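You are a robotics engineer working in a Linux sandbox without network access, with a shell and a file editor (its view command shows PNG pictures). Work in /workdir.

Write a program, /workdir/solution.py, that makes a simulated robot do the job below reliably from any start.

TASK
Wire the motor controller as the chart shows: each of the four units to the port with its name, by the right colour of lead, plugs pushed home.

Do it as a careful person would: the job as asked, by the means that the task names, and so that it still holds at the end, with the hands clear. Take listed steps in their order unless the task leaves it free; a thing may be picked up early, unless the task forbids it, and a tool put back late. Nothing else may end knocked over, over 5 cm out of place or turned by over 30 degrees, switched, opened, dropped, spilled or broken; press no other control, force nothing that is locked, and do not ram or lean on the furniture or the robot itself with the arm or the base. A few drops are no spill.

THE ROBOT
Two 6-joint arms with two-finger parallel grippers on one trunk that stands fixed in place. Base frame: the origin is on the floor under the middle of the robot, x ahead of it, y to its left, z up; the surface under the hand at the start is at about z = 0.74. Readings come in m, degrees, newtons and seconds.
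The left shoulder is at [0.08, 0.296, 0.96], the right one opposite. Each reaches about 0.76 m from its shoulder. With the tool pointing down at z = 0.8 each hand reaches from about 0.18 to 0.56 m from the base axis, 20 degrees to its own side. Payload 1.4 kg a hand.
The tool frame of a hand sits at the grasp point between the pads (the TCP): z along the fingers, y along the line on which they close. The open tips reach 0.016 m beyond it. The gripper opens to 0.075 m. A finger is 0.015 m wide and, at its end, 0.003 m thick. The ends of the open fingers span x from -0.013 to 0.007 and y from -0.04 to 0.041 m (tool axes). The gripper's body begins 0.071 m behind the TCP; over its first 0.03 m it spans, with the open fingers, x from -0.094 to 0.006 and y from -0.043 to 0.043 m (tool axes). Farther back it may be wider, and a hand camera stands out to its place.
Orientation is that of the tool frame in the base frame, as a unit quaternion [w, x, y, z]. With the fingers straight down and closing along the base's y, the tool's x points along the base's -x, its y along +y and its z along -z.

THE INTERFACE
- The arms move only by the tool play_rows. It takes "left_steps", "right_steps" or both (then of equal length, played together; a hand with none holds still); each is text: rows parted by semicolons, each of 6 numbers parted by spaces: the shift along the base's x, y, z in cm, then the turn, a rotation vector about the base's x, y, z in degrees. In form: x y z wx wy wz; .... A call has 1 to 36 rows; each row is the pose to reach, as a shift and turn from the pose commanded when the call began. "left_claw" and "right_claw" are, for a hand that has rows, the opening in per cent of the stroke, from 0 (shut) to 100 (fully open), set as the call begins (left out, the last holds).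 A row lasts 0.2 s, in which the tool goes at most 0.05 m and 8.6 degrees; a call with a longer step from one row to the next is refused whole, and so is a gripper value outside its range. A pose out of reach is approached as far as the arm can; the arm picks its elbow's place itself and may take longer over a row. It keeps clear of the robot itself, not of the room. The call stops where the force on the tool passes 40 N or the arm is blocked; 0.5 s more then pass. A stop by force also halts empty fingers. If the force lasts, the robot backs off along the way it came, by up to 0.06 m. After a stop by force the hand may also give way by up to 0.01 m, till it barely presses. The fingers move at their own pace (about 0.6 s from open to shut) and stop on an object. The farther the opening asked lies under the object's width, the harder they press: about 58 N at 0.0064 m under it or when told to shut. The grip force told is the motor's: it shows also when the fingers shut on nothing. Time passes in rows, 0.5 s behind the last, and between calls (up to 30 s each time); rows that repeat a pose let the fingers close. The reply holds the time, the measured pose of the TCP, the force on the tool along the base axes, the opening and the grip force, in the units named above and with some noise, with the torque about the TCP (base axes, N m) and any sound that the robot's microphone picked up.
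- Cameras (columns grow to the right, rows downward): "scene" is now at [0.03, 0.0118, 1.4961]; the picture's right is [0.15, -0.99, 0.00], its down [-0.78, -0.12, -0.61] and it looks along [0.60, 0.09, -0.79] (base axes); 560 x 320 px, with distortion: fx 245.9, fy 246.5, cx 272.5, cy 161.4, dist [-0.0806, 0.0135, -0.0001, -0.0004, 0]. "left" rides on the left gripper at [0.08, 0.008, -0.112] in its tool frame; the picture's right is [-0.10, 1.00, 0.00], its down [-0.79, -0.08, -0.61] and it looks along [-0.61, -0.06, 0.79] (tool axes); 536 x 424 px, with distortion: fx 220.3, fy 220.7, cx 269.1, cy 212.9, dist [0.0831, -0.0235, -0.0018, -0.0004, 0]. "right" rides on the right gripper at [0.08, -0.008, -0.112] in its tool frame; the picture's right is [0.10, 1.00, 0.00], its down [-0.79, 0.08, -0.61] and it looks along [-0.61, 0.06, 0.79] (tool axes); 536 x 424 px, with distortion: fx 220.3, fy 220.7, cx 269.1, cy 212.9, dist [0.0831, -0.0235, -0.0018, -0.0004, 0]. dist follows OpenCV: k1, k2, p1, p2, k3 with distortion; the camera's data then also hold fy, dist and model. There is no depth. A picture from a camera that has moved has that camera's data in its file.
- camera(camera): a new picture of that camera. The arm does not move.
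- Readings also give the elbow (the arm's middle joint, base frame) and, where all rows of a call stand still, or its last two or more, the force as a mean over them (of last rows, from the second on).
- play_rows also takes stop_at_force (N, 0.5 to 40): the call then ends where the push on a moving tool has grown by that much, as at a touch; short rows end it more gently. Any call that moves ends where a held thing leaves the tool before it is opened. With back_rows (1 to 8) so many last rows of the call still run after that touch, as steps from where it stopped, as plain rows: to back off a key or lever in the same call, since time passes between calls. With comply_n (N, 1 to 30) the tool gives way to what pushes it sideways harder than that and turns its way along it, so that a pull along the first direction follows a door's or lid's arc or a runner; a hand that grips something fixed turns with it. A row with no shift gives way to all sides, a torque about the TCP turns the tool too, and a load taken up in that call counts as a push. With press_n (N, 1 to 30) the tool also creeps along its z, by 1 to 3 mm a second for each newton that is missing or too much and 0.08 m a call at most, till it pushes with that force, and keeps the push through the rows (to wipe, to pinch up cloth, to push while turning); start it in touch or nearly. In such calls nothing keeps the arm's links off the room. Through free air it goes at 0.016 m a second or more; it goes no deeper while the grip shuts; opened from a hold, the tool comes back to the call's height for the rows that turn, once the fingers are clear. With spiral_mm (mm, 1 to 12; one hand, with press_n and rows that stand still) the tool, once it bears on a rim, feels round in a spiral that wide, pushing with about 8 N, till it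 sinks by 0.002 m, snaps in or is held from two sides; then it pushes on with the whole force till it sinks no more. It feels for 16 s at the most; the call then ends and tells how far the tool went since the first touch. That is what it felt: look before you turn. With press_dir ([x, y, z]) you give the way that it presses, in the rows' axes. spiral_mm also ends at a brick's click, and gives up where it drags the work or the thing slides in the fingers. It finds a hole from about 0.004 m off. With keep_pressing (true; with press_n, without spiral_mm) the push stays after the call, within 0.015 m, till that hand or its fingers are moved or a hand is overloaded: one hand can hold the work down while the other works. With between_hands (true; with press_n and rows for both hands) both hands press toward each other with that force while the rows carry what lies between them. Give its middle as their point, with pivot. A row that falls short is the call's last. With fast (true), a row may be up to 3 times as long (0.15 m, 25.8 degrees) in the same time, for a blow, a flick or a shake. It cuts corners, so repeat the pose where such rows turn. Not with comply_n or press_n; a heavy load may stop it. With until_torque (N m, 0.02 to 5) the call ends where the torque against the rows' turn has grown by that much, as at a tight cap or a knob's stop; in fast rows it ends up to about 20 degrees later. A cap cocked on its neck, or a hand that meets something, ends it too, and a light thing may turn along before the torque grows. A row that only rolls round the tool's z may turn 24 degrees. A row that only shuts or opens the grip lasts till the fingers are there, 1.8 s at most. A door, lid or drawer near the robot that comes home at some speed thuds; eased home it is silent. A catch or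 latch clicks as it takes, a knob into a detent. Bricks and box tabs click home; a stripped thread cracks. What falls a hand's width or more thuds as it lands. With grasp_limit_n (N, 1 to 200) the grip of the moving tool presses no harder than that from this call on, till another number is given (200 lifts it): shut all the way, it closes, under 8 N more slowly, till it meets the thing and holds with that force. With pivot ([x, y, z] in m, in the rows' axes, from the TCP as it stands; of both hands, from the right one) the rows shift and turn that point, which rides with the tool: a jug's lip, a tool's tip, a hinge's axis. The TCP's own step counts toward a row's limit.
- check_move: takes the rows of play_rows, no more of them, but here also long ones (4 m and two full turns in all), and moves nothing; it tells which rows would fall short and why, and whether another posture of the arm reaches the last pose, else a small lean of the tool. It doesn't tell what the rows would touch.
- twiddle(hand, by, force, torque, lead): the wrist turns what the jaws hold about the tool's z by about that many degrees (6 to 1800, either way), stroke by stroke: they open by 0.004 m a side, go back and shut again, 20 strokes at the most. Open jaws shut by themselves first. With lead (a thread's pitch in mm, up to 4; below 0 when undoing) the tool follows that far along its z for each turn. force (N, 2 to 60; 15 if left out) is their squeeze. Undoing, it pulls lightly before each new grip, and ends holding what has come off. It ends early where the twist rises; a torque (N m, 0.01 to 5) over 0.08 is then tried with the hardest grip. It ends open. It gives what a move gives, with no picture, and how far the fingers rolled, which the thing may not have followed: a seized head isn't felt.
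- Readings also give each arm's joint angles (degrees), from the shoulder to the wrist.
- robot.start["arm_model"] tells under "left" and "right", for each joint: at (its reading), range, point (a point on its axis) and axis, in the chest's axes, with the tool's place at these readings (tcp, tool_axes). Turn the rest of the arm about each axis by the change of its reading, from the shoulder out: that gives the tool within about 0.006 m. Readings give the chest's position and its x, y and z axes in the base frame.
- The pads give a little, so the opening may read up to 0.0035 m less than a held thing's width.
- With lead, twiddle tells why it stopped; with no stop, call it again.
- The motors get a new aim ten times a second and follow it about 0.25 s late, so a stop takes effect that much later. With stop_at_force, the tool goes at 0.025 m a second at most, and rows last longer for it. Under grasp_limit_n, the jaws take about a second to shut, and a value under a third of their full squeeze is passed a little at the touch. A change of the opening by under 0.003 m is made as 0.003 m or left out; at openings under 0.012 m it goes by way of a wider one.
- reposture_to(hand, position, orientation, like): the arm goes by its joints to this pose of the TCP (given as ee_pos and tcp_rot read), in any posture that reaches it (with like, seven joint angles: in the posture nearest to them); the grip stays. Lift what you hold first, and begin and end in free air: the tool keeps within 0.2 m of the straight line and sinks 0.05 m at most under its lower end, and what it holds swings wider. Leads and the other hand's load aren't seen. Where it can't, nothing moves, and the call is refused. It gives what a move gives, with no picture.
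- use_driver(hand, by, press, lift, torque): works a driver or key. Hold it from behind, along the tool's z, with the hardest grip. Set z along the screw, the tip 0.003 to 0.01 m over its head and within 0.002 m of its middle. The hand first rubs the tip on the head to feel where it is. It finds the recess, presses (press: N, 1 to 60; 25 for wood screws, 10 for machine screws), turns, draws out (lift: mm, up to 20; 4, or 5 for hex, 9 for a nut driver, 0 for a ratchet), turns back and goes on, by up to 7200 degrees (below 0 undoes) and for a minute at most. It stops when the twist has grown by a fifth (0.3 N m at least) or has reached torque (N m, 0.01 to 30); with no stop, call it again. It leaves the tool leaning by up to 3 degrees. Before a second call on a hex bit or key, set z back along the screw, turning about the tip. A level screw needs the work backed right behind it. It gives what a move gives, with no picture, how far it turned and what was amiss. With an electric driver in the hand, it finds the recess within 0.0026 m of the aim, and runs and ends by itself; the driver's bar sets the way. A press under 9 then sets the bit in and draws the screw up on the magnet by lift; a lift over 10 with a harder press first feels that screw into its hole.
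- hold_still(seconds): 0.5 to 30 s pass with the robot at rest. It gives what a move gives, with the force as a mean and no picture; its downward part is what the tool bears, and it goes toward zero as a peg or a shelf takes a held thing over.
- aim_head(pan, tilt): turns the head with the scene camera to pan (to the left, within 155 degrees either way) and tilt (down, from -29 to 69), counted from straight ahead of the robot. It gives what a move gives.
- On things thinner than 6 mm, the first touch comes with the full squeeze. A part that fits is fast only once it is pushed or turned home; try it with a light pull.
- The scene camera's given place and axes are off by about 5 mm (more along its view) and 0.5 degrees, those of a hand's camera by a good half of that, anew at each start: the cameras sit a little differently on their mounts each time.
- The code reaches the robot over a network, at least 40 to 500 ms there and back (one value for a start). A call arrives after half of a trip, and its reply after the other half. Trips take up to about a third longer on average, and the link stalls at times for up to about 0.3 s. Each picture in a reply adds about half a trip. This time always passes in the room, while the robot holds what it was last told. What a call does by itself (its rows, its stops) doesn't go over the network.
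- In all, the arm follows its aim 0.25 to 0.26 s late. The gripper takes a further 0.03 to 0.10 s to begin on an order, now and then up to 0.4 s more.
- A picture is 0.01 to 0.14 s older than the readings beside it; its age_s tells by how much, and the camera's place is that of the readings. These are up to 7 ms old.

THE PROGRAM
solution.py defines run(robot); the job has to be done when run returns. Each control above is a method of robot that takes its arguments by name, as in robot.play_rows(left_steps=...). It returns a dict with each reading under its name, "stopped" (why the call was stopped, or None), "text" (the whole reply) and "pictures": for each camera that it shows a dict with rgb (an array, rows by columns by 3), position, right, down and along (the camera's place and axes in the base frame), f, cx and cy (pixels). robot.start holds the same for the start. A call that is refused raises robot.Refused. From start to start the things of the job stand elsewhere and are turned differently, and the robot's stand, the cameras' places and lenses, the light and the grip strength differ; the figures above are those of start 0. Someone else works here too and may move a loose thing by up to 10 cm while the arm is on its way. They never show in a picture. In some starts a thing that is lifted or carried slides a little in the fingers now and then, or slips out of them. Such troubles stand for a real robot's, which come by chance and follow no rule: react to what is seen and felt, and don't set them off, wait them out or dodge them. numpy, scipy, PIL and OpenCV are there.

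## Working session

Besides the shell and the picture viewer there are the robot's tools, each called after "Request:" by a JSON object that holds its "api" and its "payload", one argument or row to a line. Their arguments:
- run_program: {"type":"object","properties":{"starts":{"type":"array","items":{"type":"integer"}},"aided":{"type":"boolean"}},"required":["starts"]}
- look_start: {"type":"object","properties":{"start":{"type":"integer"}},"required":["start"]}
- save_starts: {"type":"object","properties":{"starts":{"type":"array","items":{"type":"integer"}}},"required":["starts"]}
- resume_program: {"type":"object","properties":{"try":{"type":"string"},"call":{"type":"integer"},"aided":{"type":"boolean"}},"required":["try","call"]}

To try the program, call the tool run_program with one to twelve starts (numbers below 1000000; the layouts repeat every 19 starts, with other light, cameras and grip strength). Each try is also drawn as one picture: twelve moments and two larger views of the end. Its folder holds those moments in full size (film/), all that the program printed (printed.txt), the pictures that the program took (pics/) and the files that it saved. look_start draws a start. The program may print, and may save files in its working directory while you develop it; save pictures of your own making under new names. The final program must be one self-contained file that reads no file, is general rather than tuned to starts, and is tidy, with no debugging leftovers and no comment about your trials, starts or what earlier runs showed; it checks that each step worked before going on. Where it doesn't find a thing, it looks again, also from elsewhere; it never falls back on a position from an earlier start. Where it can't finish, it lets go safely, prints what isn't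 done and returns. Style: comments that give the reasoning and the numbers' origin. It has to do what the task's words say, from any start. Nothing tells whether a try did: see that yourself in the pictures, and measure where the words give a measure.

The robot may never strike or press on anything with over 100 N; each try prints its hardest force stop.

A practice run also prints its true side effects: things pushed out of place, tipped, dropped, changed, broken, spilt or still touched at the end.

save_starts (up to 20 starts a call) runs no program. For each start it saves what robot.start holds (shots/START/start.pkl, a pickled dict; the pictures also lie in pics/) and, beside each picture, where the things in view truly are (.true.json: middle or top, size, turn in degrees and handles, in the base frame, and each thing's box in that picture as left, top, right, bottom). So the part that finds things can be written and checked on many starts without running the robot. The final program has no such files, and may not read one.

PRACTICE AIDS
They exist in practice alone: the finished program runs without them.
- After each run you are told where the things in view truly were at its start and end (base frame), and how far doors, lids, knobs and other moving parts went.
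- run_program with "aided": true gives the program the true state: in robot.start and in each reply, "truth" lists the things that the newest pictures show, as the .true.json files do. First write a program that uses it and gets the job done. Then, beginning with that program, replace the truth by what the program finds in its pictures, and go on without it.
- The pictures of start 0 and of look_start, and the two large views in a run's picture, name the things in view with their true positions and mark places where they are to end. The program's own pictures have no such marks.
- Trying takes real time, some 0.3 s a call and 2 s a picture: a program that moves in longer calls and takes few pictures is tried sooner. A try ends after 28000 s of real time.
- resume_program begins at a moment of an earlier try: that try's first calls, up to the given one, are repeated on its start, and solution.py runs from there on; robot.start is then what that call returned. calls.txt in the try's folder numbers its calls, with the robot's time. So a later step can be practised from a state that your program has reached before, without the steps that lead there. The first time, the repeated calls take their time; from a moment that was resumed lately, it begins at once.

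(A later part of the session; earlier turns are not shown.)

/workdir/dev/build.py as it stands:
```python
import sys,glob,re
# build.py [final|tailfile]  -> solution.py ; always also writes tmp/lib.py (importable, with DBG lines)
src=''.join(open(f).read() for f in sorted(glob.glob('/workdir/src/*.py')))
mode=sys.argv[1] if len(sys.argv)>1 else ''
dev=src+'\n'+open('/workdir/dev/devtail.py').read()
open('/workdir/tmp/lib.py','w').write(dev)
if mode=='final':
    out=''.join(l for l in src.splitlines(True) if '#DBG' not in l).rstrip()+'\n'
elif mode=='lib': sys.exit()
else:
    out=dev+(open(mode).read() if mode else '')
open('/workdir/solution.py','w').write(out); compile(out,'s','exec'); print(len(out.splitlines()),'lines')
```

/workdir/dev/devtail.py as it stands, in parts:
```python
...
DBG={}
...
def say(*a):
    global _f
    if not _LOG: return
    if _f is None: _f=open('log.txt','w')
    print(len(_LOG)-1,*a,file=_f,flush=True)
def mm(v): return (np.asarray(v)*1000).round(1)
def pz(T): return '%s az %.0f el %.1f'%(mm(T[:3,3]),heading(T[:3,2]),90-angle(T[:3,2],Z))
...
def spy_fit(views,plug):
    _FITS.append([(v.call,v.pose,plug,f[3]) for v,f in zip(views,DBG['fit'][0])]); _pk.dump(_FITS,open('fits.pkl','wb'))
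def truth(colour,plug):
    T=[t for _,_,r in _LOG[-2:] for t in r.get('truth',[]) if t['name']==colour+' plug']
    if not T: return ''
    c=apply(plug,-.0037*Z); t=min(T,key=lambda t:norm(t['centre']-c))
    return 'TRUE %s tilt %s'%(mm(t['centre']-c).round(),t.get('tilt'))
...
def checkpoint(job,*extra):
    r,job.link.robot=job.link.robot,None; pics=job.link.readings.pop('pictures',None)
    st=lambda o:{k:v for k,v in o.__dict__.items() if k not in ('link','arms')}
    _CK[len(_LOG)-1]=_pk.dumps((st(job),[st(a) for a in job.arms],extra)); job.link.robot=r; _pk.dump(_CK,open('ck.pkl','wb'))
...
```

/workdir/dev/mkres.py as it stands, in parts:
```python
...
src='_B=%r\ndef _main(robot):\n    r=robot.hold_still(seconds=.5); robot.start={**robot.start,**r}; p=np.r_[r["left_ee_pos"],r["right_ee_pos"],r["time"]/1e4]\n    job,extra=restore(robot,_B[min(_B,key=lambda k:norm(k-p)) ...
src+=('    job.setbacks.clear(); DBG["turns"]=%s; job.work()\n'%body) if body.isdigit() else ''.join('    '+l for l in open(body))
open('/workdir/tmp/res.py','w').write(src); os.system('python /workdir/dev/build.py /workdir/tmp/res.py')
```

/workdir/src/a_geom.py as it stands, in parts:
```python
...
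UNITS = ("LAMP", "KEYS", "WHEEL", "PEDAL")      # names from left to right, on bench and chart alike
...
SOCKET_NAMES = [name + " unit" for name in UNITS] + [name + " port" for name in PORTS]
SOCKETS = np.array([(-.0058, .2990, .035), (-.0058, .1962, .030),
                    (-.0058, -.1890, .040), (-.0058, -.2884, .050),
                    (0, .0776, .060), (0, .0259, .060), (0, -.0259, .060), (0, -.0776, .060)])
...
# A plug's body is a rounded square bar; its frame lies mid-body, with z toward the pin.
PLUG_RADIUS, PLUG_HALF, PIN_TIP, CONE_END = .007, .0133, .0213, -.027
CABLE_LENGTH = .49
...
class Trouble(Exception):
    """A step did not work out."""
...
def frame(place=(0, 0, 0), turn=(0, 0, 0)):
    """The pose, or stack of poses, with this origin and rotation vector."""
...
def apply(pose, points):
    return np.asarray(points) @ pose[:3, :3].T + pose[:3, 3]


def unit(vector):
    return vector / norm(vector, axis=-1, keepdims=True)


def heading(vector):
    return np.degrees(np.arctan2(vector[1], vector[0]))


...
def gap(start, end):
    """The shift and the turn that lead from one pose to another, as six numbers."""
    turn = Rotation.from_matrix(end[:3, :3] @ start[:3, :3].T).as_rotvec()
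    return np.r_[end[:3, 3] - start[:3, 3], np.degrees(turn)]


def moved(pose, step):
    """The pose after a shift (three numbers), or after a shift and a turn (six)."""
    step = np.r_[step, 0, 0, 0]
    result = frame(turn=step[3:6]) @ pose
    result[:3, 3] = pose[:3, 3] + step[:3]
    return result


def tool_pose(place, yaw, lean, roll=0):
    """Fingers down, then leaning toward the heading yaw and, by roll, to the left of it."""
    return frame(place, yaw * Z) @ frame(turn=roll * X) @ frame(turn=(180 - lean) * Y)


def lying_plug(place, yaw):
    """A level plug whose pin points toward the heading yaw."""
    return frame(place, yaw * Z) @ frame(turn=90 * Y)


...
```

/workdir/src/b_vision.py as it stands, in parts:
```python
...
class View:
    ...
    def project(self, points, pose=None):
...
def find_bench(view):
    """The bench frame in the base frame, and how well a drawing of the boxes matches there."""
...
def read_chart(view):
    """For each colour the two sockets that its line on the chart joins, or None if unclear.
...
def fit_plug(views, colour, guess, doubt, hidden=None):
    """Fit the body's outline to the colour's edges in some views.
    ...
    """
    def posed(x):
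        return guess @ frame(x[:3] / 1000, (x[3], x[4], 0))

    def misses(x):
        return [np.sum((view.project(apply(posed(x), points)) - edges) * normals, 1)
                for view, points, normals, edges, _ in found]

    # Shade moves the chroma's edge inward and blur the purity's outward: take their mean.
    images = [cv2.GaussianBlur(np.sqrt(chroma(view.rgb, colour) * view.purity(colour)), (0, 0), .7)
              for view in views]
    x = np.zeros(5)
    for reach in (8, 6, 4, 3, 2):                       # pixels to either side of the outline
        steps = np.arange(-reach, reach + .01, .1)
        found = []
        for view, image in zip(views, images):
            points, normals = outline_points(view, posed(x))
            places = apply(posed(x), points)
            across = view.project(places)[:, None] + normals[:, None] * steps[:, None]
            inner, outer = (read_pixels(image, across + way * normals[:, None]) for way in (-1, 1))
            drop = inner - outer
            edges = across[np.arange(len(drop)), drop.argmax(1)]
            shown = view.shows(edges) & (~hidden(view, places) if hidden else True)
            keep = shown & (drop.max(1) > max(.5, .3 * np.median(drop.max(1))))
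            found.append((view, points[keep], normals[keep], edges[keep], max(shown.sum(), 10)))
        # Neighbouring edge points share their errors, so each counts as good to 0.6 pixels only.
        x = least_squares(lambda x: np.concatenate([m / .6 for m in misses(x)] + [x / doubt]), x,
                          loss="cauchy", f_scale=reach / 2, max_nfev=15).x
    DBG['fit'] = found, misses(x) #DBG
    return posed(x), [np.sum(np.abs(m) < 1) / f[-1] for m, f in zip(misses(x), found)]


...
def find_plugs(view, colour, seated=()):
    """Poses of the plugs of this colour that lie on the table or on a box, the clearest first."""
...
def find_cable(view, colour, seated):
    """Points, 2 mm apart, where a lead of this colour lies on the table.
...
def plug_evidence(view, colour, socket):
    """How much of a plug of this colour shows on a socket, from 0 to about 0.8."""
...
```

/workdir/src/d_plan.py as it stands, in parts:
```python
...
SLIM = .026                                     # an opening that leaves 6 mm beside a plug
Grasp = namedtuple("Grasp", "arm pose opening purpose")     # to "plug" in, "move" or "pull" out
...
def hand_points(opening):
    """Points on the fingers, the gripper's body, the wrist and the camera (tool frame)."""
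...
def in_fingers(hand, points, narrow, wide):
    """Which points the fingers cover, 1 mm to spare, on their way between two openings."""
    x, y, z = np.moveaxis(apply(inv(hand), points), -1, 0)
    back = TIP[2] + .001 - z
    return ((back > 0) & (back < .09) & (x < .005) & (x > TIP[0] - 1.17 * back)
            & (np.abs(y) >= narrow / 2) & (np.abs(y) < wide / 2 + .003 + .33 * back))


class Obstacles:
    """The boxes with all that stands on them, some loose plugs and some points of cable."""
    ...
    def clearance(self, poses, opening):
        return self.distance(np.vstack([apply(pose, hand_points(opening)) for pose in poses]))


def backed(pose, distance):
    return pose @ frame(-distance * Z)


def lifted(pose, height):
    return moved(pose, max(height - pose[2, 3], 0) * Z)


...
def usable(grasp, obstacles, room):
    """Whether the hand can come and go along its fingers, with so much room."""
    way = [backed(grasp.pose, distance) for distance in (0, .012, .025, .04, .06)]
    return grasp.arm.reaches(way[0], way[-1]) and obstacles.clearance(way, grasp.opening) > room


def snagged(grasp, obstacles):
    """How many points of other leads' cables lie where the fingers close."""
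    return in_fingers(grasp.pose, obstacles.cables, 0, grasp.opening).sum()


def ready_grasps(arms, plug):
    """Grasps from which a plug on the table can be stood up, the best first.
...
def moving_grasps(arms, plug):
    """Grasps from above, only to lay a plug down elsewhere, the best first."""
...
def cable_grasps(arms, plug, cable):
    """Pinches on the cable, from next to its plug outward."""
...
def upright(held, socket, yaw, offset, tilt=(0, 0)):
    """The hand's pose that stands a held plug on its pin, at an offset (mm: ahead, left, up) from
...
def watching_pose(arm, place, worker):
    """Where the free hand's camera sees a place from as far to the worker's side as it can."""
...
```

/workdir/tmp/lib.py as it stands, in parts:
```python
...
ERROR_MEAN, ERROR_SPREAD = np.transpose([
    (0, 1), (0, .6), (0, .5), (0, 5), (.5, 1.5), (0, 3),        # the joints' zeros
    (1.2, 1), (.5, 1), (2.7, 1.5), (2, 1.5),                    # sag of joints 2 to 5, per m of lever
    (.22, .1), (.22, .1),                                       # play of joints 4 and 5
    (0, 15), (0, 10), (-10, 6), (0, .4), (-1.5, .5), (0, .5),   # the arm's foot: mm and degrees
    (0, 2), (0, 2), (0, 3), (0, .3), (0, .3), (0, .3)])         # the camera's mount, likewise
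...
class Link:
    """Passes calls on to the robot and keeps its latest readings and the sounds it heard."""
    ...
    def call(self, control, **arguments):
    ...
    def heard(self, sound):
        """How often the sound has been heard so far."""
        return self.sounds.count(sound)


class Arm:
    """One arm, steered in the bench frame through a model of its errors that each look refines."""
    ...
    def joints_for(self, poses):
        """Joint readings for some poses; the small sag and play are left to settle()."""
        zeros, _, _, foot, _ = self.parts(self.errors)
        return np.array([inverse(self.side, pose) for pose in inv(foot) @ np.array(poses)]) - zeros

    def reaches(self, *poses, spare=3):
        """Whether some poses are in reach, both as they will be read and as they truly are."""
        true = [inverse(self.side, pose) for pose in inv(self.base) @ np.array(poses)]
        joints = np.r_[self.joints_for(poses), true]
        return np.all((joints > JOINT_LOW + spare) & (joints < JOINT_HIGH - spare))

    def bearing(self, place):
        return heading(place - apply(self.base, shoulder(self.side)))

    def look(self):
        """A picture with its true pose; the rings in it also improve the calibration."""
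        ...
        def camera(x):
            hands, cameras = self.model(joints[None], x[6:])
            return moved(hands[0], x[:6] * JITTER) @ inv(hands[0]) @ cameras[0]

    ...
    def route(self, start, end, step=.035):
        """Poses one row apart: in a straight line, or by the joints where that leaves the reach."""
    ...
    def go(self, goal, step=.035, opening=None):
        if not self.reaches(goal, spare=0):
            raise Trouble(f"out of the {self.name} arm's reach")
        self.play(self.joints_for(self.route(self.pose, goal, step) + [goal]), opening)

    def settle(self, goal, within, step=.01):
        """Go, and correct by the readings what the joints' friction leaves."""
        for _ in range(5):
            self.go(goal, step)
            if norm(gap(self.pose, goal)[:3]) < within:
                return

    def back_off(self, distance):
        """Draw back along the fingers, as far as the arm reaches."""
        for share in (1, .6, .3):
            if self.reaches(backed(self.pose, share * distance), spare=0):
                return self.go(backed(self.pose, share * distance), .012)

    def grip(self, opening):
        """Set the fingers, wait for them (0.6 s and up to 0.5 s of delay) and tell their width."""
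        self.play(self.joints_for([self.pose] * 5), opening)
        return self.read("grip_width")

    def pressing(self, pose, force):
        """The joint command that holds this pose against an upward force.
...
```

View /workdir/tmp/b.png

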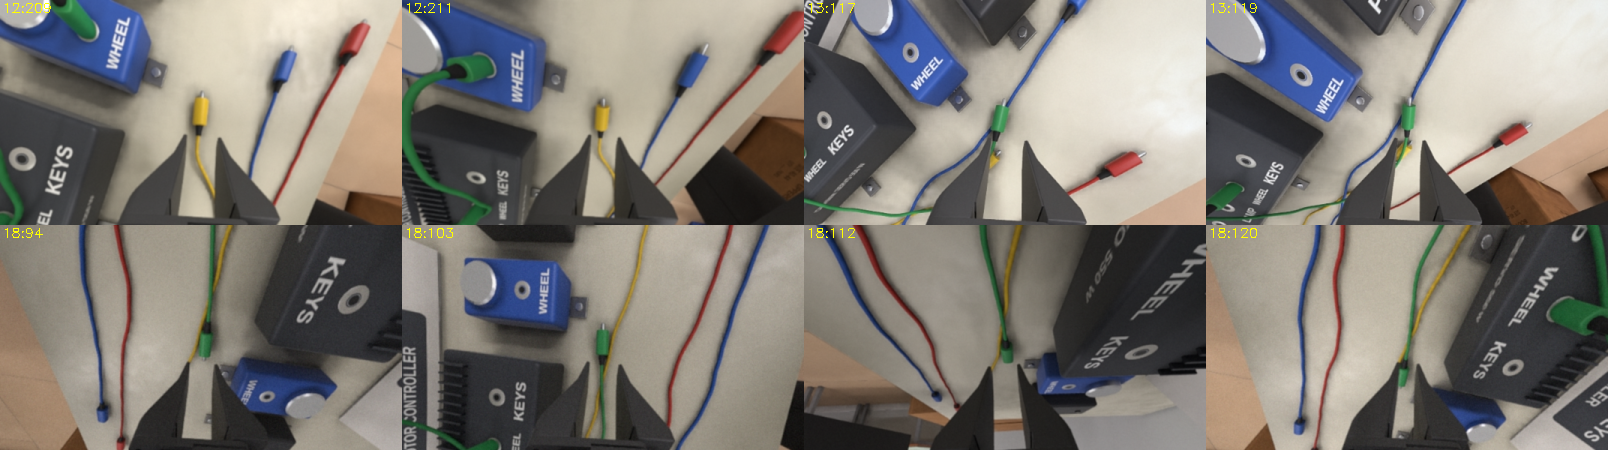

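```bash
cd /workdir; cp -r src tmp/src_020; grep -rhoE "heard[^,]{0,30}pop[a-z]*|None pop[a-z]*" runs/*/log.txt runs/*/printed.txt 2>/dev/null | sort | uniq -c; grep -rl "pop" runs/*/printed.txt runs/*/calls.txt | head -3; grep -ohE "ev [0-9]:[0-9.]+" runs/020*/log.txt | sort -t: -k2 | head -4
python - <<'E'
s=open('src/a_geom.py').read()
s=s.replace('PLUG_RADIUS, PLUG_HALF, PIN_TIP, CONE_END = .007, .0133, .0213, -.027','PLUG_RADIUS, PLUG_HALF, PIN_TIP = .007, .0133, .0233')
open('src/a_geom.py','w').write(s)
s=open('src/b_vision.py').read()
a=s.index("        # Neighbouring edge points share"); b=s.index("    DBG['fit']")
s=s[:a]+"        x = least_squares(residuals, x, args=(reach / 2,), max_nfev=15).x\n"+s[b:]
s=s.replace('''    # Shade moves the chroma's''','''    def residuals(x, soft):
        """Neighbouring edge points share their errors, so each counts as good to 0.6 pixels only,
        and strays count ever less (Cauchy's loss)."""
        miss = np.concatenate(misses(x)) / .6
        return np.r_[np.sign(miss) * soft * np.sqrt(np.log1p((miss / soft) ** 2)), x / doubt]

    # Shade moves the chroma's''')
open('src/b_vision.py','w').write(s)
s=open('dev/devtail.py').read().replace('-.0037*Z','-.0017*Z'); open('dev/devtail.py','w').write(s)
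E
grep -n CONE_END src/*.py
cat > src/e_job.py <<'E'
# ------------------------------------------------------------------------------------------- job
ROW = np.array([(-.05, -.33, 0), (.07, .39, .12)])      # cables may arch anywhere in here
LITTER = np.array([(-9, -9, -9), (9, 9, .02)])          # the table with what lies on it
# Calibration poses of the left hand (x, y, z, yaw, lean, roll), mirrored for the right: from above,
# as when taking a plug and as when plugging it in, for the errors change with the posture.
TOUR = ((-.02, .20, .19, -5, 25, 0), (-.02, .08, .18, -22, 32, 0), (-.05, .18, .18, 15, 22, -5),
        (-.06, .14, .18, -55, 15, 8), (-.12, .30, .11, -85, -32, 0), (-.14, .22, .10, -70, -32, 8),
        (-.13, .22, .11, -100, -30, 12), (-.14, .12, .11, -95, -25, 22),
        (-.04, .25, .16, -6, 58, 0), (-.03, .03, .16, -30, 58, 0), (-.08, -.05, .21, -55, 42, 0))
# Where the pin feels for the hole, in mm ahead and to the left of its aim. Each try covers about
# 1.5 mm all round; they start a little ahead because the wrist yields backward under the push.
TRIES = ((.7, 0), (.7, 1.5), (.7, -1.5), (3, 0), (-2, 0), (.7, 3), (.7, -3))
PATIENCE = 12                                   # turns that one socket is given


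class Job:
    def __init__(self, robot):
        self.link = Link(robot)
        self.arms = [Arm(self.link, "left"), Arm(self.link, "right")]
        self.base = None                        # the base frame in the bench frame
        self.wiring = {}                        # colour: its two sockets
        self.seated = set()                     # sockets whose plug is home
        self.turns = Counter()                  # by socket: the turns spent on it
        self.failures = Counter()               # by socket: the latest turns that failed in a row
        self.plugs, self.cables = {}, {}        # by colour: what lay loose at the last look

    # ---- getting about
    def other(self, arm):
        return self.arms[arm is self.arms[0]]

    def arms_for(self, colour, socket):
        """The arms that reach a socket; the left one is best for a lead's left end."""
        leftmost = max(self.wiring[colour], key=lambda k: SOCKETS[k, 1])
        arms = self.arms if socket == leftmost else self.arms[::-1]
        return arms[:1] if socket < len(UNITS) else arms

    def obstacles(self, colour):
        others = [other for other in HUES if other != colour]
        return Obstacles(self.seated, [plug for other in others for plug in self.plugs[other]],
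                         [self.cables[other] for other in others])

    def travel(self, arm, goal, opening=None):
        """Move by the lowest way that keeps 2 cm from everything, or else by the clearest."""
        obstacles, start, ways = Obstacles(self.seated, more=[ROW, LITTER]), arm.pose, []
        for height in (0, .12, .16, .2, .24):
            stops = [lifted(pose, height) for pose in (start, goal) if pose[2, 3] < height] + [goal]
            if arm.reaches(*stops, spare=0):
                poses = [pose for leg in zip([start] + stops, stops) for pose in arm.route(*leg)]
                squeeze = sum(max(.02 - obstacles.clearance([pose], SLIM), 0) for pose in poses)
                ways.append((squeeze + .02 * height, stops))
        for stop in min(ways, key=lambda way: way[0], default=(0, [goal]))[1]:
            arm.go(stop, opening=opening)

    def park(self, arm):
        """Beside the table's near corner, out of the head camera's sight."""
        goal = arm.base @ tool_pose((.25, .52 * arm.side, 1), 40 * arm.side, 10)
        if self.base is None:
            arm.go(goal, opening=0)
        elif norm(gap(arm.pose, goal)[:3]) > .04:
            self.travel(arm, goal)

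    # ---- finding things
    def head_view(self, pan=0, tilt=56):
        for arm in self.arms:
            self.park(arm)
        self.link.call("aim_head", pan=pan, tilt=tilt)
        return self.link.view("scene")

    def orient(self):
        """Find the boxes and read the chart."""
        for pan, tilt in ((0, 56), (15, 50), (-15, 50), (0, 42), (30, 56), (-30, 56)):
            view = self.head_view(pan, tilt)
            bench, score = find_bench(view)
            view.pose = inv(bench) @ view.pose
            wiring = read_chart(view) if score > .65 else None      # wrong places score up to 0.62
            say('bench', bench[:3, 3], heading(bench[:, 0]), score) #DBG
            if wiring:
                self.base, self.wiring = inv(bench), wiring
                for arm in self.arms:
                    arm.base = self.base
                return
        raise Trouble("the boxes and the chart were not found")

    def calibrate(self, arm):
        """Look at the sockets from all round, if need be once more from farther back."""
        for nearer in (0, .04):
            if len(arm.sightings) >= 8:
                return
            for x, y, z, yaw, lean, roll in TOUR:
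                goal = tool_pose((x - nearer, y * arm.side, z), yaw * arm.side, lean, roll * arm.side)
                if arm.reaches(goal):
                    self.travel(arm, goal)
                    arm.look()
            say('cal', arm.name, len(arm.sightings), (ERROR_MEAN + ERROR_SPREAD * arm.errors).round(1).tolist()) #DBG
            self.park(arm)
        if len(arm.sightings) < 8:
            raise Trouble(f"the {arm.name} camera does not find the sockets")

    def survey(self, pan=0):
        """See from above which plugs are still in, and where the loose plugs and cables lie."""
        view = self.head_view(pan)
        view.pose = self.base @ view.pose
        # A plug that is pulled out pops; it is then the one that shows least on its socket.
        shown = sorted((plug_evidence(view, colour, socket), socket)
                       for colour in HUES for socket in self.seated & set(self.wiring[colour]))
        lost = len(self.seated) - (self.link.heard("snap") - self.link.heard("pop"))
        self.seated = {socket for _, socket in shown[max(lost, 0):]}
        for colour in HUES:
            loose = len(set(self.wiring[colour]) - self.seated)
            self.plugs[colour] = find_plugs(view, colour, self.seated)[:loose]
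            self.cables[colour] = find_cable(view, colour, self.seated)
        say('survey', *['%s(%.0f,%.0f,%.0f)' % (c[0], *mm(p[:2, 3]), heading(p[:, 2])) for c in HUES for p in self.plugs[c]], 'ev', *['%d:%.2f' % (k, e) for e, k in shown[:2]]) #DBG

    def look_closer(self, grasp, colour, plug):
        """The plug as the hand camera sees it; its surroundings are brought up to date too."""
        view, place = grasp.arm.look(), grasp.pose[:3, 3]
        for other in HUES:
            seen = [p for p in find_plugs(view, other, self.seated) if norm(p[:3, 3] - place) < .14]
            old, new = self.cables[other], find_cable(view, other, self.seated)
            if other == colour:
                self.plugs[other], self.cables[other] = seen, new
            else:
                self.plugs[other] = seen + [before for before in self.plugs[other] if
                                            all(norm(gap(before, now)[:3]) > .02 for now in seen)]
                self.cables[other] = np.r_[old[norm(old - place, axis=1) > .05],
                                           new[norm(new - place, axis=1) <= .05]]
        if grasp.purpose == "pull":
            return plug
        if not self.plugs[colour]:
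            raise Trouble(f"the {colour} plug is no longer there")
        nearest = min(self.plugs[colour], key=lambda seen: norm(gap(seen, plug)[:3]))
        plug, _ = fit_plug([view], colour, nearest, (.3, 4, 4, 15, .3))
        say('  see', pz(plug), np.round(_, 2)); spy_fit([view], plug) #DBG
        return plug

    # ---- taking a plug
    def choose_grasp(self, colour, socket, plug):
        """The first grasp with room enough. After two failed turns the plug is moved before it is
        tried again, and after three it is pulled elsewhere by its cable."""
        obstacles, failures = self.obstacles(colour), self.failures[socket] % 4
        arms = sorted(self.arms, key=lambda arm: -arm.side * plug[1, 3])
        kinds = [cable_grasps(arms, plug, self.cables[colour])]
        if failures < 3:
            kinds.insert(0, moving_grasps(arms, plug))
        if failures < 2 and plug[2, 3] < 2 * PLUG_RADIUS:
            kinds.insert(0, ready_grasps(self.arms_for(colour, socket), plug))
        fallback = None
        for grasp in chain(*kinds):
            clear = snagged(grasp, obstacles) < 3
            if (clear or not fallback and grasp.purpose != "plug") and usable(grasp, obstacles, .003):
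                if clear:
                    return grasp
                fallback = grasp                # another cable may come along if it must
        if not fallback:
            raise Trouble(f"no room to take the {colour} plug")
        return fallback

    def reach_for(self, colour, socket, plug):
        """Bring a hand near a plug, which may be moved meanwhile. Returns the grasp and the plug."""
        aimed = None
        for looks_left in (2, 1, 0):
            grasp = self.choose_grasp(colour, socket, plug)
            self.park(self.other(grasp.arm))
            self.travel(grasp.arm, backed(grasp.pose, .06), grasp.opening)
            if not looks_left or aimed and alike(aimed, grasp):
                break
            aimed, plug = grasp, self.look_closer(grasp, colour, plug)
        say('  grasp', grasp.arm.name, grasp.purpose, pz(grasp.pose)) #DBG
        return grasp, plug

    def take(self, grasp, colour, plug):
        """Close the fingers on a plug, after a last look from 2 cm."""
        arm, relative = grasp.arm, inv(plug) @ grasp.pose
        for _ in range(3):                      # its stiff cable may still push it along
            arm.settle(backed(plug @ relative, .02), .0015)
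            view = arm.look()
            before, (plug, (share,)) = plug, fit_plug([view], colour, plug, (.1, 4, 4, 10, .1))
            say('  near', mm(gap(before, plug)[:3]), gap(before, plug)[5].round(1), round(share, 2)); spy_fit([view], plug) #DBG
            if share > .4 and norm(gap(before, plug)[:3]) < .004:
                break
        else:
            raise Trouble(f"the {colour} plug has moved")
        arm.go(plug @ relative, .006)
        say('  down', mm(gap(plug @ relative, arm.pose)[:3])) #DBG
        # The 14 mm body reads up to 3.5 mm short; a cable caught beside it adds up to 4 mm.
        width = arm.grip(0)
        if not .0095 < width < (.0155 if grasp.purpose == "plug" else .021):
            raise Trouble(f"the fingers closed to {width * 1000:.0f} mm, not on the {colour} plug")
        # The pads have centred the plug between them and squared it.
        held = inv(arm.pose) @ plug
        arm.held = frame(held[:3, 3] * (1, 0, 1), heading(held[[2, 0], 2]) * Y)
        if held[1, 1] < 0:
            arm.held = arm.held @ frame(turn=180 * Z)
        say('  held', width, pz(arm.held)) #DBG

    # ---- getting a plug to a better place
    def pull_out(self, grasp, colour):
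        """Draw a lead 7 cm toward the open table before its two sockets, which cannot tauten it;
        if it is there already, draw it along the row."""
        arm = grasp.arm
        arm.settle(backed(grasp.pose, .02), .0015)
        arm.go(grasp.pose, .006)
        width = arm.grip(0)
        say('  drag', width) #DBG
        if not .001 < width < .008:
            raise Trouble(f"the fingers closed to {width * 1000:.0f} mm, not on the {colour} cable")
        way = ((-.22, SOCKETS[list(self.wiring[colour]), 1].mean(), 0) - grasp.pose[:3, 3]) * (X + Y)
        arm.back_off(.018)                      # over other plugs
        arm.go(moved(arm.pose, .07 * unit(way if norm(way) > .04 else Y)), .012)
        arm.grip(grasp.opening)
        arm.back_off(.05)

    def clear_spot(self, arm, colour, socket):
        """The hand's pose that lays a held plug on the nearest spot where it can be taken well."""
        obstacles, plug = self.obstacles(colour), arm.pose @ arm.held
        taker = self.arms_for(colour, socket)[0]
        anchors = SOCKETS[list(self.seated & set(self.wiring[colour]))]
        cables = cKDTree(np.r_[obstacles.cables, [(9, 9, 9)]])

        def cost(spot):
            nearest = cables.query(apply(spot, np.outer((.01, -.01, -.03), Z)))[0].min()
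            return norm(spot[:3, 3] - plug[:3, 3]) + 10 * max(.03 - nearest, 0)

        spots = sorted((lying_plug(place, taker.side * yaw) for yaw in (95, 115, 75)
                        for place in product(np.arange(-.25, -.1, .015), np.arange(-.4, .41, .025),
                                             [PLUG_RADIUS + .001])
                        if np.all(norm(anchors - place, axis=1) < CABLE_LENGTH - .06)), key=cost)
        # The cable may turn the plug once it is free, so leeway for that is asked for first.
        for (room, turns), spot in product(((.015, (-12, 12)), (.006, (0,)), (0, ())), spots):
            goal = spot @ inv(arm.held)
            goal = moved(goal, max(.001 - apply(goal, hand_points(SLIM))[:, 2].min(), 0) * Z)
            retakes = (next(ready_grasps([taker], spot @ frame(turn=turn * X))) for turn in turns)
            if (usable(Grasp(arm, goal, SLIM, "move"), obstacles, .008)
                    and all(usable(grasp, obstacles, room) for grasp in retakes)):
                say('  lay', pz(spot), room) #DBG
                return goal
        raise Trouble(f"no clear spot for the {colour} plug")

    def lay_down(self, arm, colour, socket):
        goal = self.clear_spot(arm, colour, socket)
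        arm.back_off(.03)
        self.travel(arm, lifted(goal, .06))
        arm.go(lifted(goal, goal[2, 3] + .012), .02)
        arm.go(goal, .005)
        arm.grip(SLIM)
        arm.held = None
        arm.back_off(.06)

    # ---- plugging in
    def locate(self, arm, colour, views, guess, doubt):
        """Fit a held plug, leaving out what the fingers hide from the other hand's camera."""
        hand = arm.pose

        def hidden(view, places):
            rays = unit(view.pose[:3, 3] - places)[:, None] * np.arange(0, .06, .001)[:, None]
            own = norm(gap(hand @ arm.mount, view.pose)[:3]) < .03
            return in_fingers(hand, places[:, None] + rays, .014, .014).any(1) & ~own

        plug, shares = fit_plug(views, colour, guess, doubt, hidden)
        g = gap(np.eye(4), inv(guess) @ plug); spy_fit(views, plug) #DBG
        say('    fit', mm(g[:3]), g[3:5].round(1), np.round(shares, 2), truth(colour, inv(self.base) @ plug)) #DBG
        return plug, shares

    def aim(self, arm, colour, socket):
        """Bring the plug upright over its socket and measure it there with both cameras, as it may
        have slid in the fingers. Returns the hand's yaw."""
        helper, obstacles = self.other(arm), Obstacles(self.seated)
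        yaw = max(arm.bearing(SOCKETS[socket]) + np.array([0, -8, 8, -16, 16]), key=lambda yaw: min(
            .006, obstacles.clearance([upright(arm.held, socket, yaw, (0, 0, -2))], .022)))
        arm.back_off(.05)
        self.travel(arm, lifted(upright(arm.held, socket, yaw, (-100, 0, 0)), .125))
        over = upright(arm.held, socket, yaw, (0, 0, 33))       # any lower, the ring is seen too flat
        arm.go(over, .02)
        self.travel(helper, watching_pose(helper, SOCKETS[socket] + .03 * Z, over), 0)
        say('  yaw', round(yaw), round(arm.bearing(SOCKETS[socket])), 'post', pz(helper.pose)); checkpoint(self, colour, socket, arm.name, yaw) #DBG
        views = [arm.look(), helper.look()]
        say('  ring', [(v.rings[socket] - v.project(SOCKETS[socket])[0]).round(1).tolist() if socket in v.rings else None for v in views]) #DBG
        # The hand's own camera tells all but the distance; the other adds that if it sees well.
        plug, (share,) = self.locate(arm, colour, views[:1], arm.pose @ arm.held, (.1, 2, 3, 1, .1))
        if share < .3:
            raise Trouble(f"the {colour} plug is not where the fingers took it")
        better, shares = self.locate(arm, colour, views, plug, (2, 1, 1, .5, .1))
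        if min(shares) > .6 and views[1].rings and norm(gap(plug, better)[:3]) < .005:
            plug = better
        arm.held = inv(arm.pose) @ plug
        return yaw

    def shed_cables(self, arm, socket, yaw):
        """Circle with the pin skimming the ring. A cable that lies there, or that the plug has
        carried down under its shoulder, is left outside and will not be pinched."""
        obstacles, poses = Obstacles(self.seated), []
        for turn in np.radians(np.arange(0, 391, 30)):
            options = [upright(arm.held, socket, yaw, (r * np.cos(turn), r * np.sin(turn), 0))
                       for r in (11, 9, 7, 5, 0)]
            poses.append(max(options, key=lambda pose: min(obstacles.clearance([pose], .014), .002)))
        arm.settle(upright(arm.held, socket, yaw, (0, 0, 1.5)), .0015)
        arm.play(arm.joints_for([arm.pose] + poses))

    def find_hole(self, arm, colour, socket, yaw):
        """Feel for the hole till the pin is seen to stand in it. Returns the push, still on."""
        snaps = self.link.heard("snap")
        for ahead, left in TRIES:
            push = Push(arm, socket, yaw, (ahead, left))
            o = push.off(); checkpoint(self, colour, socket, arm.name, yaw, ahead, left) #DBG
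            push.feel()
            # On the ring the pin is 0 mm deep, on the chamfer up to 2 and at the catch 4 to 5.
            expected = upright(arm.held, socket, yaw, (ahead / 2, left / 2, -3.5)) @ arm.held
            plug, (share,) = self.locate(arm, colour, [self.other(arm).look()], expected,
                                         (2, .1, 4, .1, .1))
            seen, read = (SOCKETS[socket, 2] - apply(pose, PIN_TIP * Z)[2]
                          for pose in (plug, arm.pose @ arm.held))
            say('  tap', ahead, left, o, push.off(), 'sunk', mm(seen)) #DBG
            depths = [read - .0035]             # the joints bend by that much past their readings
            if share > .4 and -.002 < seen < .008:
                depths.append(seen)
            if np.mean(depths) > .0031 or self.link.heard("snap") > snaps:
                return push
            push.lift()
        raise Trouble(f"the {colour} plug does not find its socket")

    def plug_in(self, arm, colour, socket):
        yaw = self.aim(arm, colour, socket)
        snaps = self.link.heard("snap")

        def snapped():
            return self.link.heard("snap") > snaps

        with suppress(Trouble):
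            try: #DBG
                self.shed_cables(arm, socket, yaw) #DBG
                self.find_hole(arm, colour, socket, yaw).drive_home(snapped) #DBG
            except Trouble as trouble: say('  inner', trouble) #DBG
            raise Trouble #DBG
            self.shed_cables(arm, socket, yaw)
            self.find_hole(arm, colour, socket, yaw).drive_home(snapped)
        if not snapped():
            arm.go(upright(arm.held, socket, yaw, (0, 0, 20)), .005)
            raise Trouble(f"the {colour} plug does not go into the {SOCKET_NAMES[socket]}")
        self.seated.add(socket)
        held, arm.held = arm.held, None
        arm.grip(.022)
        arm.go(upright(held, socket, yaw, (-30, 0, -2)), .01)
        arm.go(lifted(upright(held, socket, yaw, (-90, 0, 0)), .11), .02)
        self.park(self.other(arm))

    # ---- the whole job
    def next_socket(self):
        """Short leads first, as the long ones stretch across them, and of a lead's two ends the
        one that drags the other least. A socket that takes many turns waits for the others."""
        def order(step):
            colour, socket = step
            side = self.arms_for(colour, socket)[0].side
            far_end = min(self.plugs[colour], key=lambda plug: side * plug[1, 3], default=np.eye(4))
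            return (self.turns[socket] // 4, np.ptp(SOCKETS[list(self.wiring[colour]), 1]),
                    norm(far_end[:3, 3] - SOCKETS[socket]))

        return min(((colour, socket) for colour in HUES for socket in self.wiring[colour]
                    if socket not in self.seated and self.turns[socket] < PATIENCE),
                   key=order, default=(None, None))

    def take_turn(self, colour, socket):
        """Plug one socket, or at least get its plug to a better place."""
        for pan in (25, -25):
            if not self.plugs[colour]:
                self.survey(pan)
        if not self.plugs[colour]:
            raise Trouble(f"no loose {colour} plug in sight")
        side = self.arms_for(colour, socket)[0].side
        plug = max(self.plugs[colour], key=lambda plug: side * plug[1, 3])
        grasp, plug = self.reach_for(colour, socket, plug)
        if grasp.purpose == "pull":
            self.pull_out(grasp, colour)
        else:
            self.take(grasp, colour, plug)
            (self.plug_in if grasp.purpose == "plug" else self.lay_down)(grasp.arm, colour, socket)

    def let_go(self, arm, colour, socket):
        """After trouble: lay down what is still held, or else open the hand and draw it back."""
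        with suppress(Trouble):
            if arm.held is not None and arm.grip(0) > .002:
                self.park(self.other(arm))
                self.lay_down(arm, colour, socket)
        with suppress(Trouble):
            if arm.held is not None or arm.pose[2, 3] < .1:
                arm.held = None
                arm.grip(SLIM)
                arm.back_off(.04)

    def work(self):
        """Turn by turn; a turn that fails before it has a socket counts under None."""
        while self.turns[None] < PATIENCE:
            if sum(self.turns.values()) >= DBG.get('turns', 99): return #DBG
            colour = socket = None
            try:
                if self.base is None:
                    self.orient()
                for arm in self.arms:
                    self.calibrate(arm)
                checkpoint(self) #DBG
                self.survey()
                colour, socket = self.next_socket()
                if socket is None:
                    break
                say('==', colour, SOCKET_NAMES[socket]) #DBG
                self.take_turn(colour, socket)
                self.failures[socket] = 0
            except Trouble as trouble:
                say('TROUBLE', trouble) #DBG
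                print(f"Setback: {trouble}.")
                self.failures[socket] += 1
                for arm in self.arms:
                    self.let_go(arm, colour, socket)
            self.turns[socket] += 1
        empty = [name for socket, name in enumerate(SOCKET_NAMES) if socket not in self.seated]
        say('END', empty) #DBG
        print("Not plugged in: " + ", ".join(empty) if empty else "All eight plugs are home.")


def run(robot):
    Job(robot).work()
E
python dev/sub.py src/d_plan.py snagged <<'E'
def alike(first, second):
    """Whether one look serves both grasps."""
    change = gap(first.pose, second.pose)
    return first.arm is second.arm and norm(change[:3]) < .02 and norm(change[3:]) < 25
E
cat > src/d_push.py <<'E'
# --------------------------------------------------------------------------------------- pushing
class Push:
    """A push on a held plug, from just over its socket; it lasts from call to call.

    A row is (mm ahead, mm to the left, mm deep, newtons, two tilts). The pin is 10 mm long; rows
    that go deeper make up for what the joints bend past their readings.
    """

    def __init__(self, arm, socket, yaw, aim):
        self.arm, self.socket, self.yaw, self.aim = arm, socket, yaw, np.array(aim)
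        self.row = (0, 0, -1, 0, 0, 0)
        arm.settle(self.pose(self.row), .0008)

    def pose(self, row):
        return upright(self.arm.held, self.socket, self.yaw, (*(self.aim + row[:2]), -row[2]), row[4:])

    def off(self): return mm(apply(frame(turn=-self.yaw * Z), apply(self.arm.pose @ self.arm.held, PIN_TIP * Z) - SOCKETS[self.socket])) #DBG
    def play(self, rows):
        self.arm.play([self.arm.pressing(self.pose(row), row[3]) for row in (self.row, *rows)])
        self.row = rows[-1]

    def ramp(self, depth, force, count):
        """Change evenly, over so many rows, to a straight push, and stay for one more."""
        rows = np.linspace(self.row, (0, 0, depth, force, 0, 0), count + 1)
        self.play([*rows[1:], rows[-1]])

    def rock(self, tilt):
        """Lean the plug once all round, which frees a pin that binds."""
        self.play([(*self.row[:4], tilt * np.sin(turn), tilt * np.cos(turn))
                   for turn in np.radians(np.arange(0, 361, 45))])

    def feel(self):
        """Friction holds a resting pin on the chamfer, but a sliding one creeps down it: so circle
        inward three times under a light push, and rock."""
        self.ramp(4, 3, 3)
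        self.play([(-radius * np.sin(turn), radius * np.cos(turn), 5.5, 5, 0, 0) for radius, turn in
                   zip(np.linspace(4, 1.5, 18), np.radians(60 * np.arange(1, 19)))]
                  + [(0, 0, 5.5, 5, 0, 0)])
        self.rock(2)
        self.ramp(7.5, 8, 1)

    def lift(self):
        self.ramp(2, 0, 3)
        self.ramp(-1, 0, 1)

    def drive_home(self, snapped):
        """Push ever harder, up to the 25 N that a plug may take, and at last rock it. The catch
        snaps a millimetre before the end, so a firm push follows it."""
        for force, tilt in ((13, 0), (17, 0), (20, 0), (23, 0), (25, 0), (23, 3), (23, 5)):
            self.ramp(7 + .4 * force, force, 2)
            if tilt and not snapped():
                self.rock(tilt)
            if snapped():
                self.ramp(16, 21, 2)
                break
        say('  PUSH', '%d/%d' % (force, tilt), self.off(), np.round(self.arm.read('ft_force'))) #DBG
        self.ramp(10, 1, 6)                     # or the hand would jump when it opens


E
sed -i 's/job.setbacks.clear()/job.turns.clear()/' dev/mkres.py; cat dev/tr.py; python dev/build.py
```

```text
      6 None pop
ev 6:0.11
ev 4:0.15
ev 6:0.15
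ev 6:0.16
added alike
# tr.py GLOB : one line per run; per turn: colour+socket, taps, push step, troubles
import sys,glob,re
short={'no room':'ROOM','no loose':'UNSEEN','no longer':'GONE','has moved':'MOVED','fingers closed':'WIDTH','not where':'FIT','not find its':'NOHOLE','not snap':'NOSNAP','left the':'SLIP','leaves':'SLIP','not stay':'STAY','reach':'REACH','force':'FORCE','blocked':'BLOCKED','clear spot':'SPOT'}
for f in sorted(glob.glob('/workdir/runs/'+sys.argv[1]+'/log.txt'),key=lambda f:int(f.split('start')[1].split('/')[0].split('_')[0])):
    T=[]
    for l in open(f):
        w=l.split()
        if len(w)<2: continue
        if w[1]=='==': T.append([w[0],w[2][0]+w[4][0]+':'])
        elif not T: continue
        elif w[1]=='tap': T[-1][1]+='t'
        elif w[1]=='PUSH': T[-1][1]+=w[2]
        elif w[1] in('lay','drag'): T[-1][1]+=w[1][0].upper()
        elif w[1]=='TROUBLE': T[-1][1]+='!'+next((v for k,v in short.items() if k in l),l[12:90].strip())+'@'+w[0]
        elif w[1]=='!' and w[-1] not in('snap','None'): T[-1][1]+='<'+w[-1]+'>'
        elif 'Traceback' in l: T[-1][1]+=' CRASH'
        elif w[1]=='real': T.append(['',w[3]+'s'])
    out=[]
    for c,t in T:
        if out and out[-1][0].split('@')[0]==t.split('@')[0]: out[-1][1]+=1
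        else: out.append([t,1])
    print(f.split('/')[-2][9:],' '.join(t+('x%d'%n if n>1 else '') for t,n in out))
1342 lines
```

```bash
cd /workdir; cat > src/d_push.py <<'E'
# ------------------------------------------------------------------------------------- inserting
class Insertion:
    """The moves of a held plug at its socket; a push lasts from one of them to the next.

    A row is (mm ahead, mm to the left, mm deep, newtons, two tilts). The pin is 10 mm long; rows
    that go deeper make up for what the joints bend past their readings.
    """

    def __init__(self, arm, socket, yaw):
        self.arm, self.held, self.socket, self.yaw = arm, arm.held, socket, yaw
        self.snaps = arm.link.heard("snap")
        self.aim, self.row = np.zeros(2), np.zeros(6)

    @property
    def snapped(self):
        return self.arm.link.heard("snap") > self.snaps

    def hand(self, ahead, left, depth, tilt=(0, 0)):
        return upright(self.held, self.socket, self.yaw, (*(self.aim + (ahead, left)), -depth), tilt)

    def off(self): return mm(apply(frame(turn=-self.yaw * Z), apply(self.arm.pose @ self.arm.held, PIN_TIP * Z) - SOCKETS[self.socket])) #DBG
    def play(self, rows):
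        self.arm.play([self.arm.pressing(self.hand(*row[:3], row[4:]), row[3])
                       for row in (self.row, *rows)])
        self.row = rows[-1]

    def ramp(self, depth, force, count):
        """Change evenly, over so many rows, to a straight push, and stay for one more."""
        rows = np.linspace(self.row, (0, 0, depth, force, 0, 0), count + 1)
        self.play([*rows[1:], rows[-1]])

    def rock(self, tilt):
        """Lean the plug once all round, which frees a pin that binds."""
        self.play([(*self.row[:4], tilt * np.sin(turn), tilt * np.cos(turn))
                   for turn in np.radians(np.arange(0, 361, 45))])

    def shed_cables(self, obstacles):
        """Circle with the pin skimming the ring. A cable that lies there, or that the plug has
        carried down under its shoulder, is left outside and will not be pinched."""
        poses = [max((self.hand(r * np.cos(turn), r * np.sin(turn), 0) for r in (11, 9, 7, 5, 0)),
                     key=lambda pose: min(obstacles.clearance([pose], 2 * PLUG_RADIUS), .002))
                 for turn in np.radians(np.arange(0, 391, 30))]
        self.arm.settle(self.hand(0, 0, -1.5), .0015)
        self.arm.play(self.arm.joints_for([self.arm.pose] + poses))

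    def feel(self, aim):
        """Friction holds a resting pin on the hole's chamfer, but a sliding one creeps down it: so
        circle inward three times under a light push, and rock."""
        self.aim, self.row = np.array(aim), (0, 0, -1, 0, 0, 0)
        self.arm.settle(self.hand(*self.row[:3]), .0008)
        self.above = self.off() #DBG
        self.ramp(4, 3, 3)
        spiral = zip(np.r_[np.linspace(4, 1.5, 18), 0], np.radians(60 * np.arange(1, 20)))
        self.play([(-r * np.sin(turn), r * np.cos(turn), 5.5, 5, 0, 0) for r, turn in spiral])
        self.rock(2)
        self.ramp(7.5, 8, 1)

    def lift(self):
        self.ramp(2, 0, 3)
        self.ramp(-1, 0, 1)

    def drive_home(self):
        """Push ever harder, up to the 25 N that a plug may take, and at last rock it. The catch
        snaps a millimetre before the end, so a firm push follows it."""
        for force, tilt in ((13, 0), (17, 0), (20, 0), (23, 0), (25, 0), (23, 3), (23, 5)):
            self.ramp(7 + .4 * force, force, 2)
            if tilt and not self.snapped:
                self.rock(tilt)
            if self.snapped:
                self.ramp(16, 21, 2)
                break
        say('  PUSH', '%d%s' % (force, 'r' * bool(tilt)), self.off(), np.round(self.arm.read('ft_force'))) #DBG
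        self.ramp(10, 1, 6)                     # ease off, or the hand would jump when it opens
        if not self.snapped:
            raise Trouble(f"the plug does not snap into the {SOCKET_NAMES[self.socket]}")


E
python - <<'E'
s=open('src/e_job.py').read()
a=s.index('    def shed_cables'); b=s.index('    # ---- the whole job')
s=s[:a]+'''    def find_hole(self, insertion, colour):
        """Feel for the hole till the pin stands at the catch, 4 to 5 mm deep. On the chamfer it
        gets no deeper than 2 mm."""
        arm, socket = insertion.arm, insertion.socket
        for aim in TRIES:
            checkpoint(self, colour, socket, arm.name, insertion.yaw, *aim) #DBG
            insertion.feel(aim)
            expected = insertion.hand(*-insertion.aim / 2, 3.5) @ arm.held
            plug, (share,) = self.locate(arm, colour, [self.other(arm).look()], expected,
                                         (2, .1, 4, .1, .1))
            seen, read = (SOCKETS[socket, 2] - apply(pose, PIN_TIP * Z)[2]
                          for pose in (plug, arm.pose @ arm.held))
            say('  tap', *aim, insertion.above, insertion.off(), 'sunk', mm(seen)) #DBG
            depths = [read - .003]              # at 8 N the joints bend that much past their readings
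            if share > .4 and -.002 < seen < .008:
                depths.append(seen)
            if np.mean(depths) > .0033 or insertion.snapped:
                return
            insertion.lift()
        raise Trouble(f"the {colour} plug does not find the hole of the {SOCKET_NAMES[socket]}")

    def plug_in(self, arm, colour, socket):
        insertion = Insertion(arm, socket, self.aim(arm, colour, socket))
        try:
            insertion.shed_cables(Obstacles(self.seated))
            self.find_hole(insertion, colour)
            insertion.drive_home()
        except Trouble:
            if not insertion.snapped:
                arm.go(insertion.hand(0, 0, -20), .005)
                raise
        self.seated.add(socket)
        arm.held = None
        arm.grip(.022)
        arm.go(insertion.hand(-30, 0, 2), .01)
        arm.go(lifted(insertion.hand(-90, 0, 0), .11), .02)
        self.park(self.other(arm))

'''+s[b:]
open('src/e_job.py','w').write(s)
E
sed -i "s/'not find its'/'not find the hole'/" dev/tr.py; python dev/build.py; python -m pyflakes solution.py 2>&1 | head
```

```text
1340 lines
python3.13: No module named pyflakes
```

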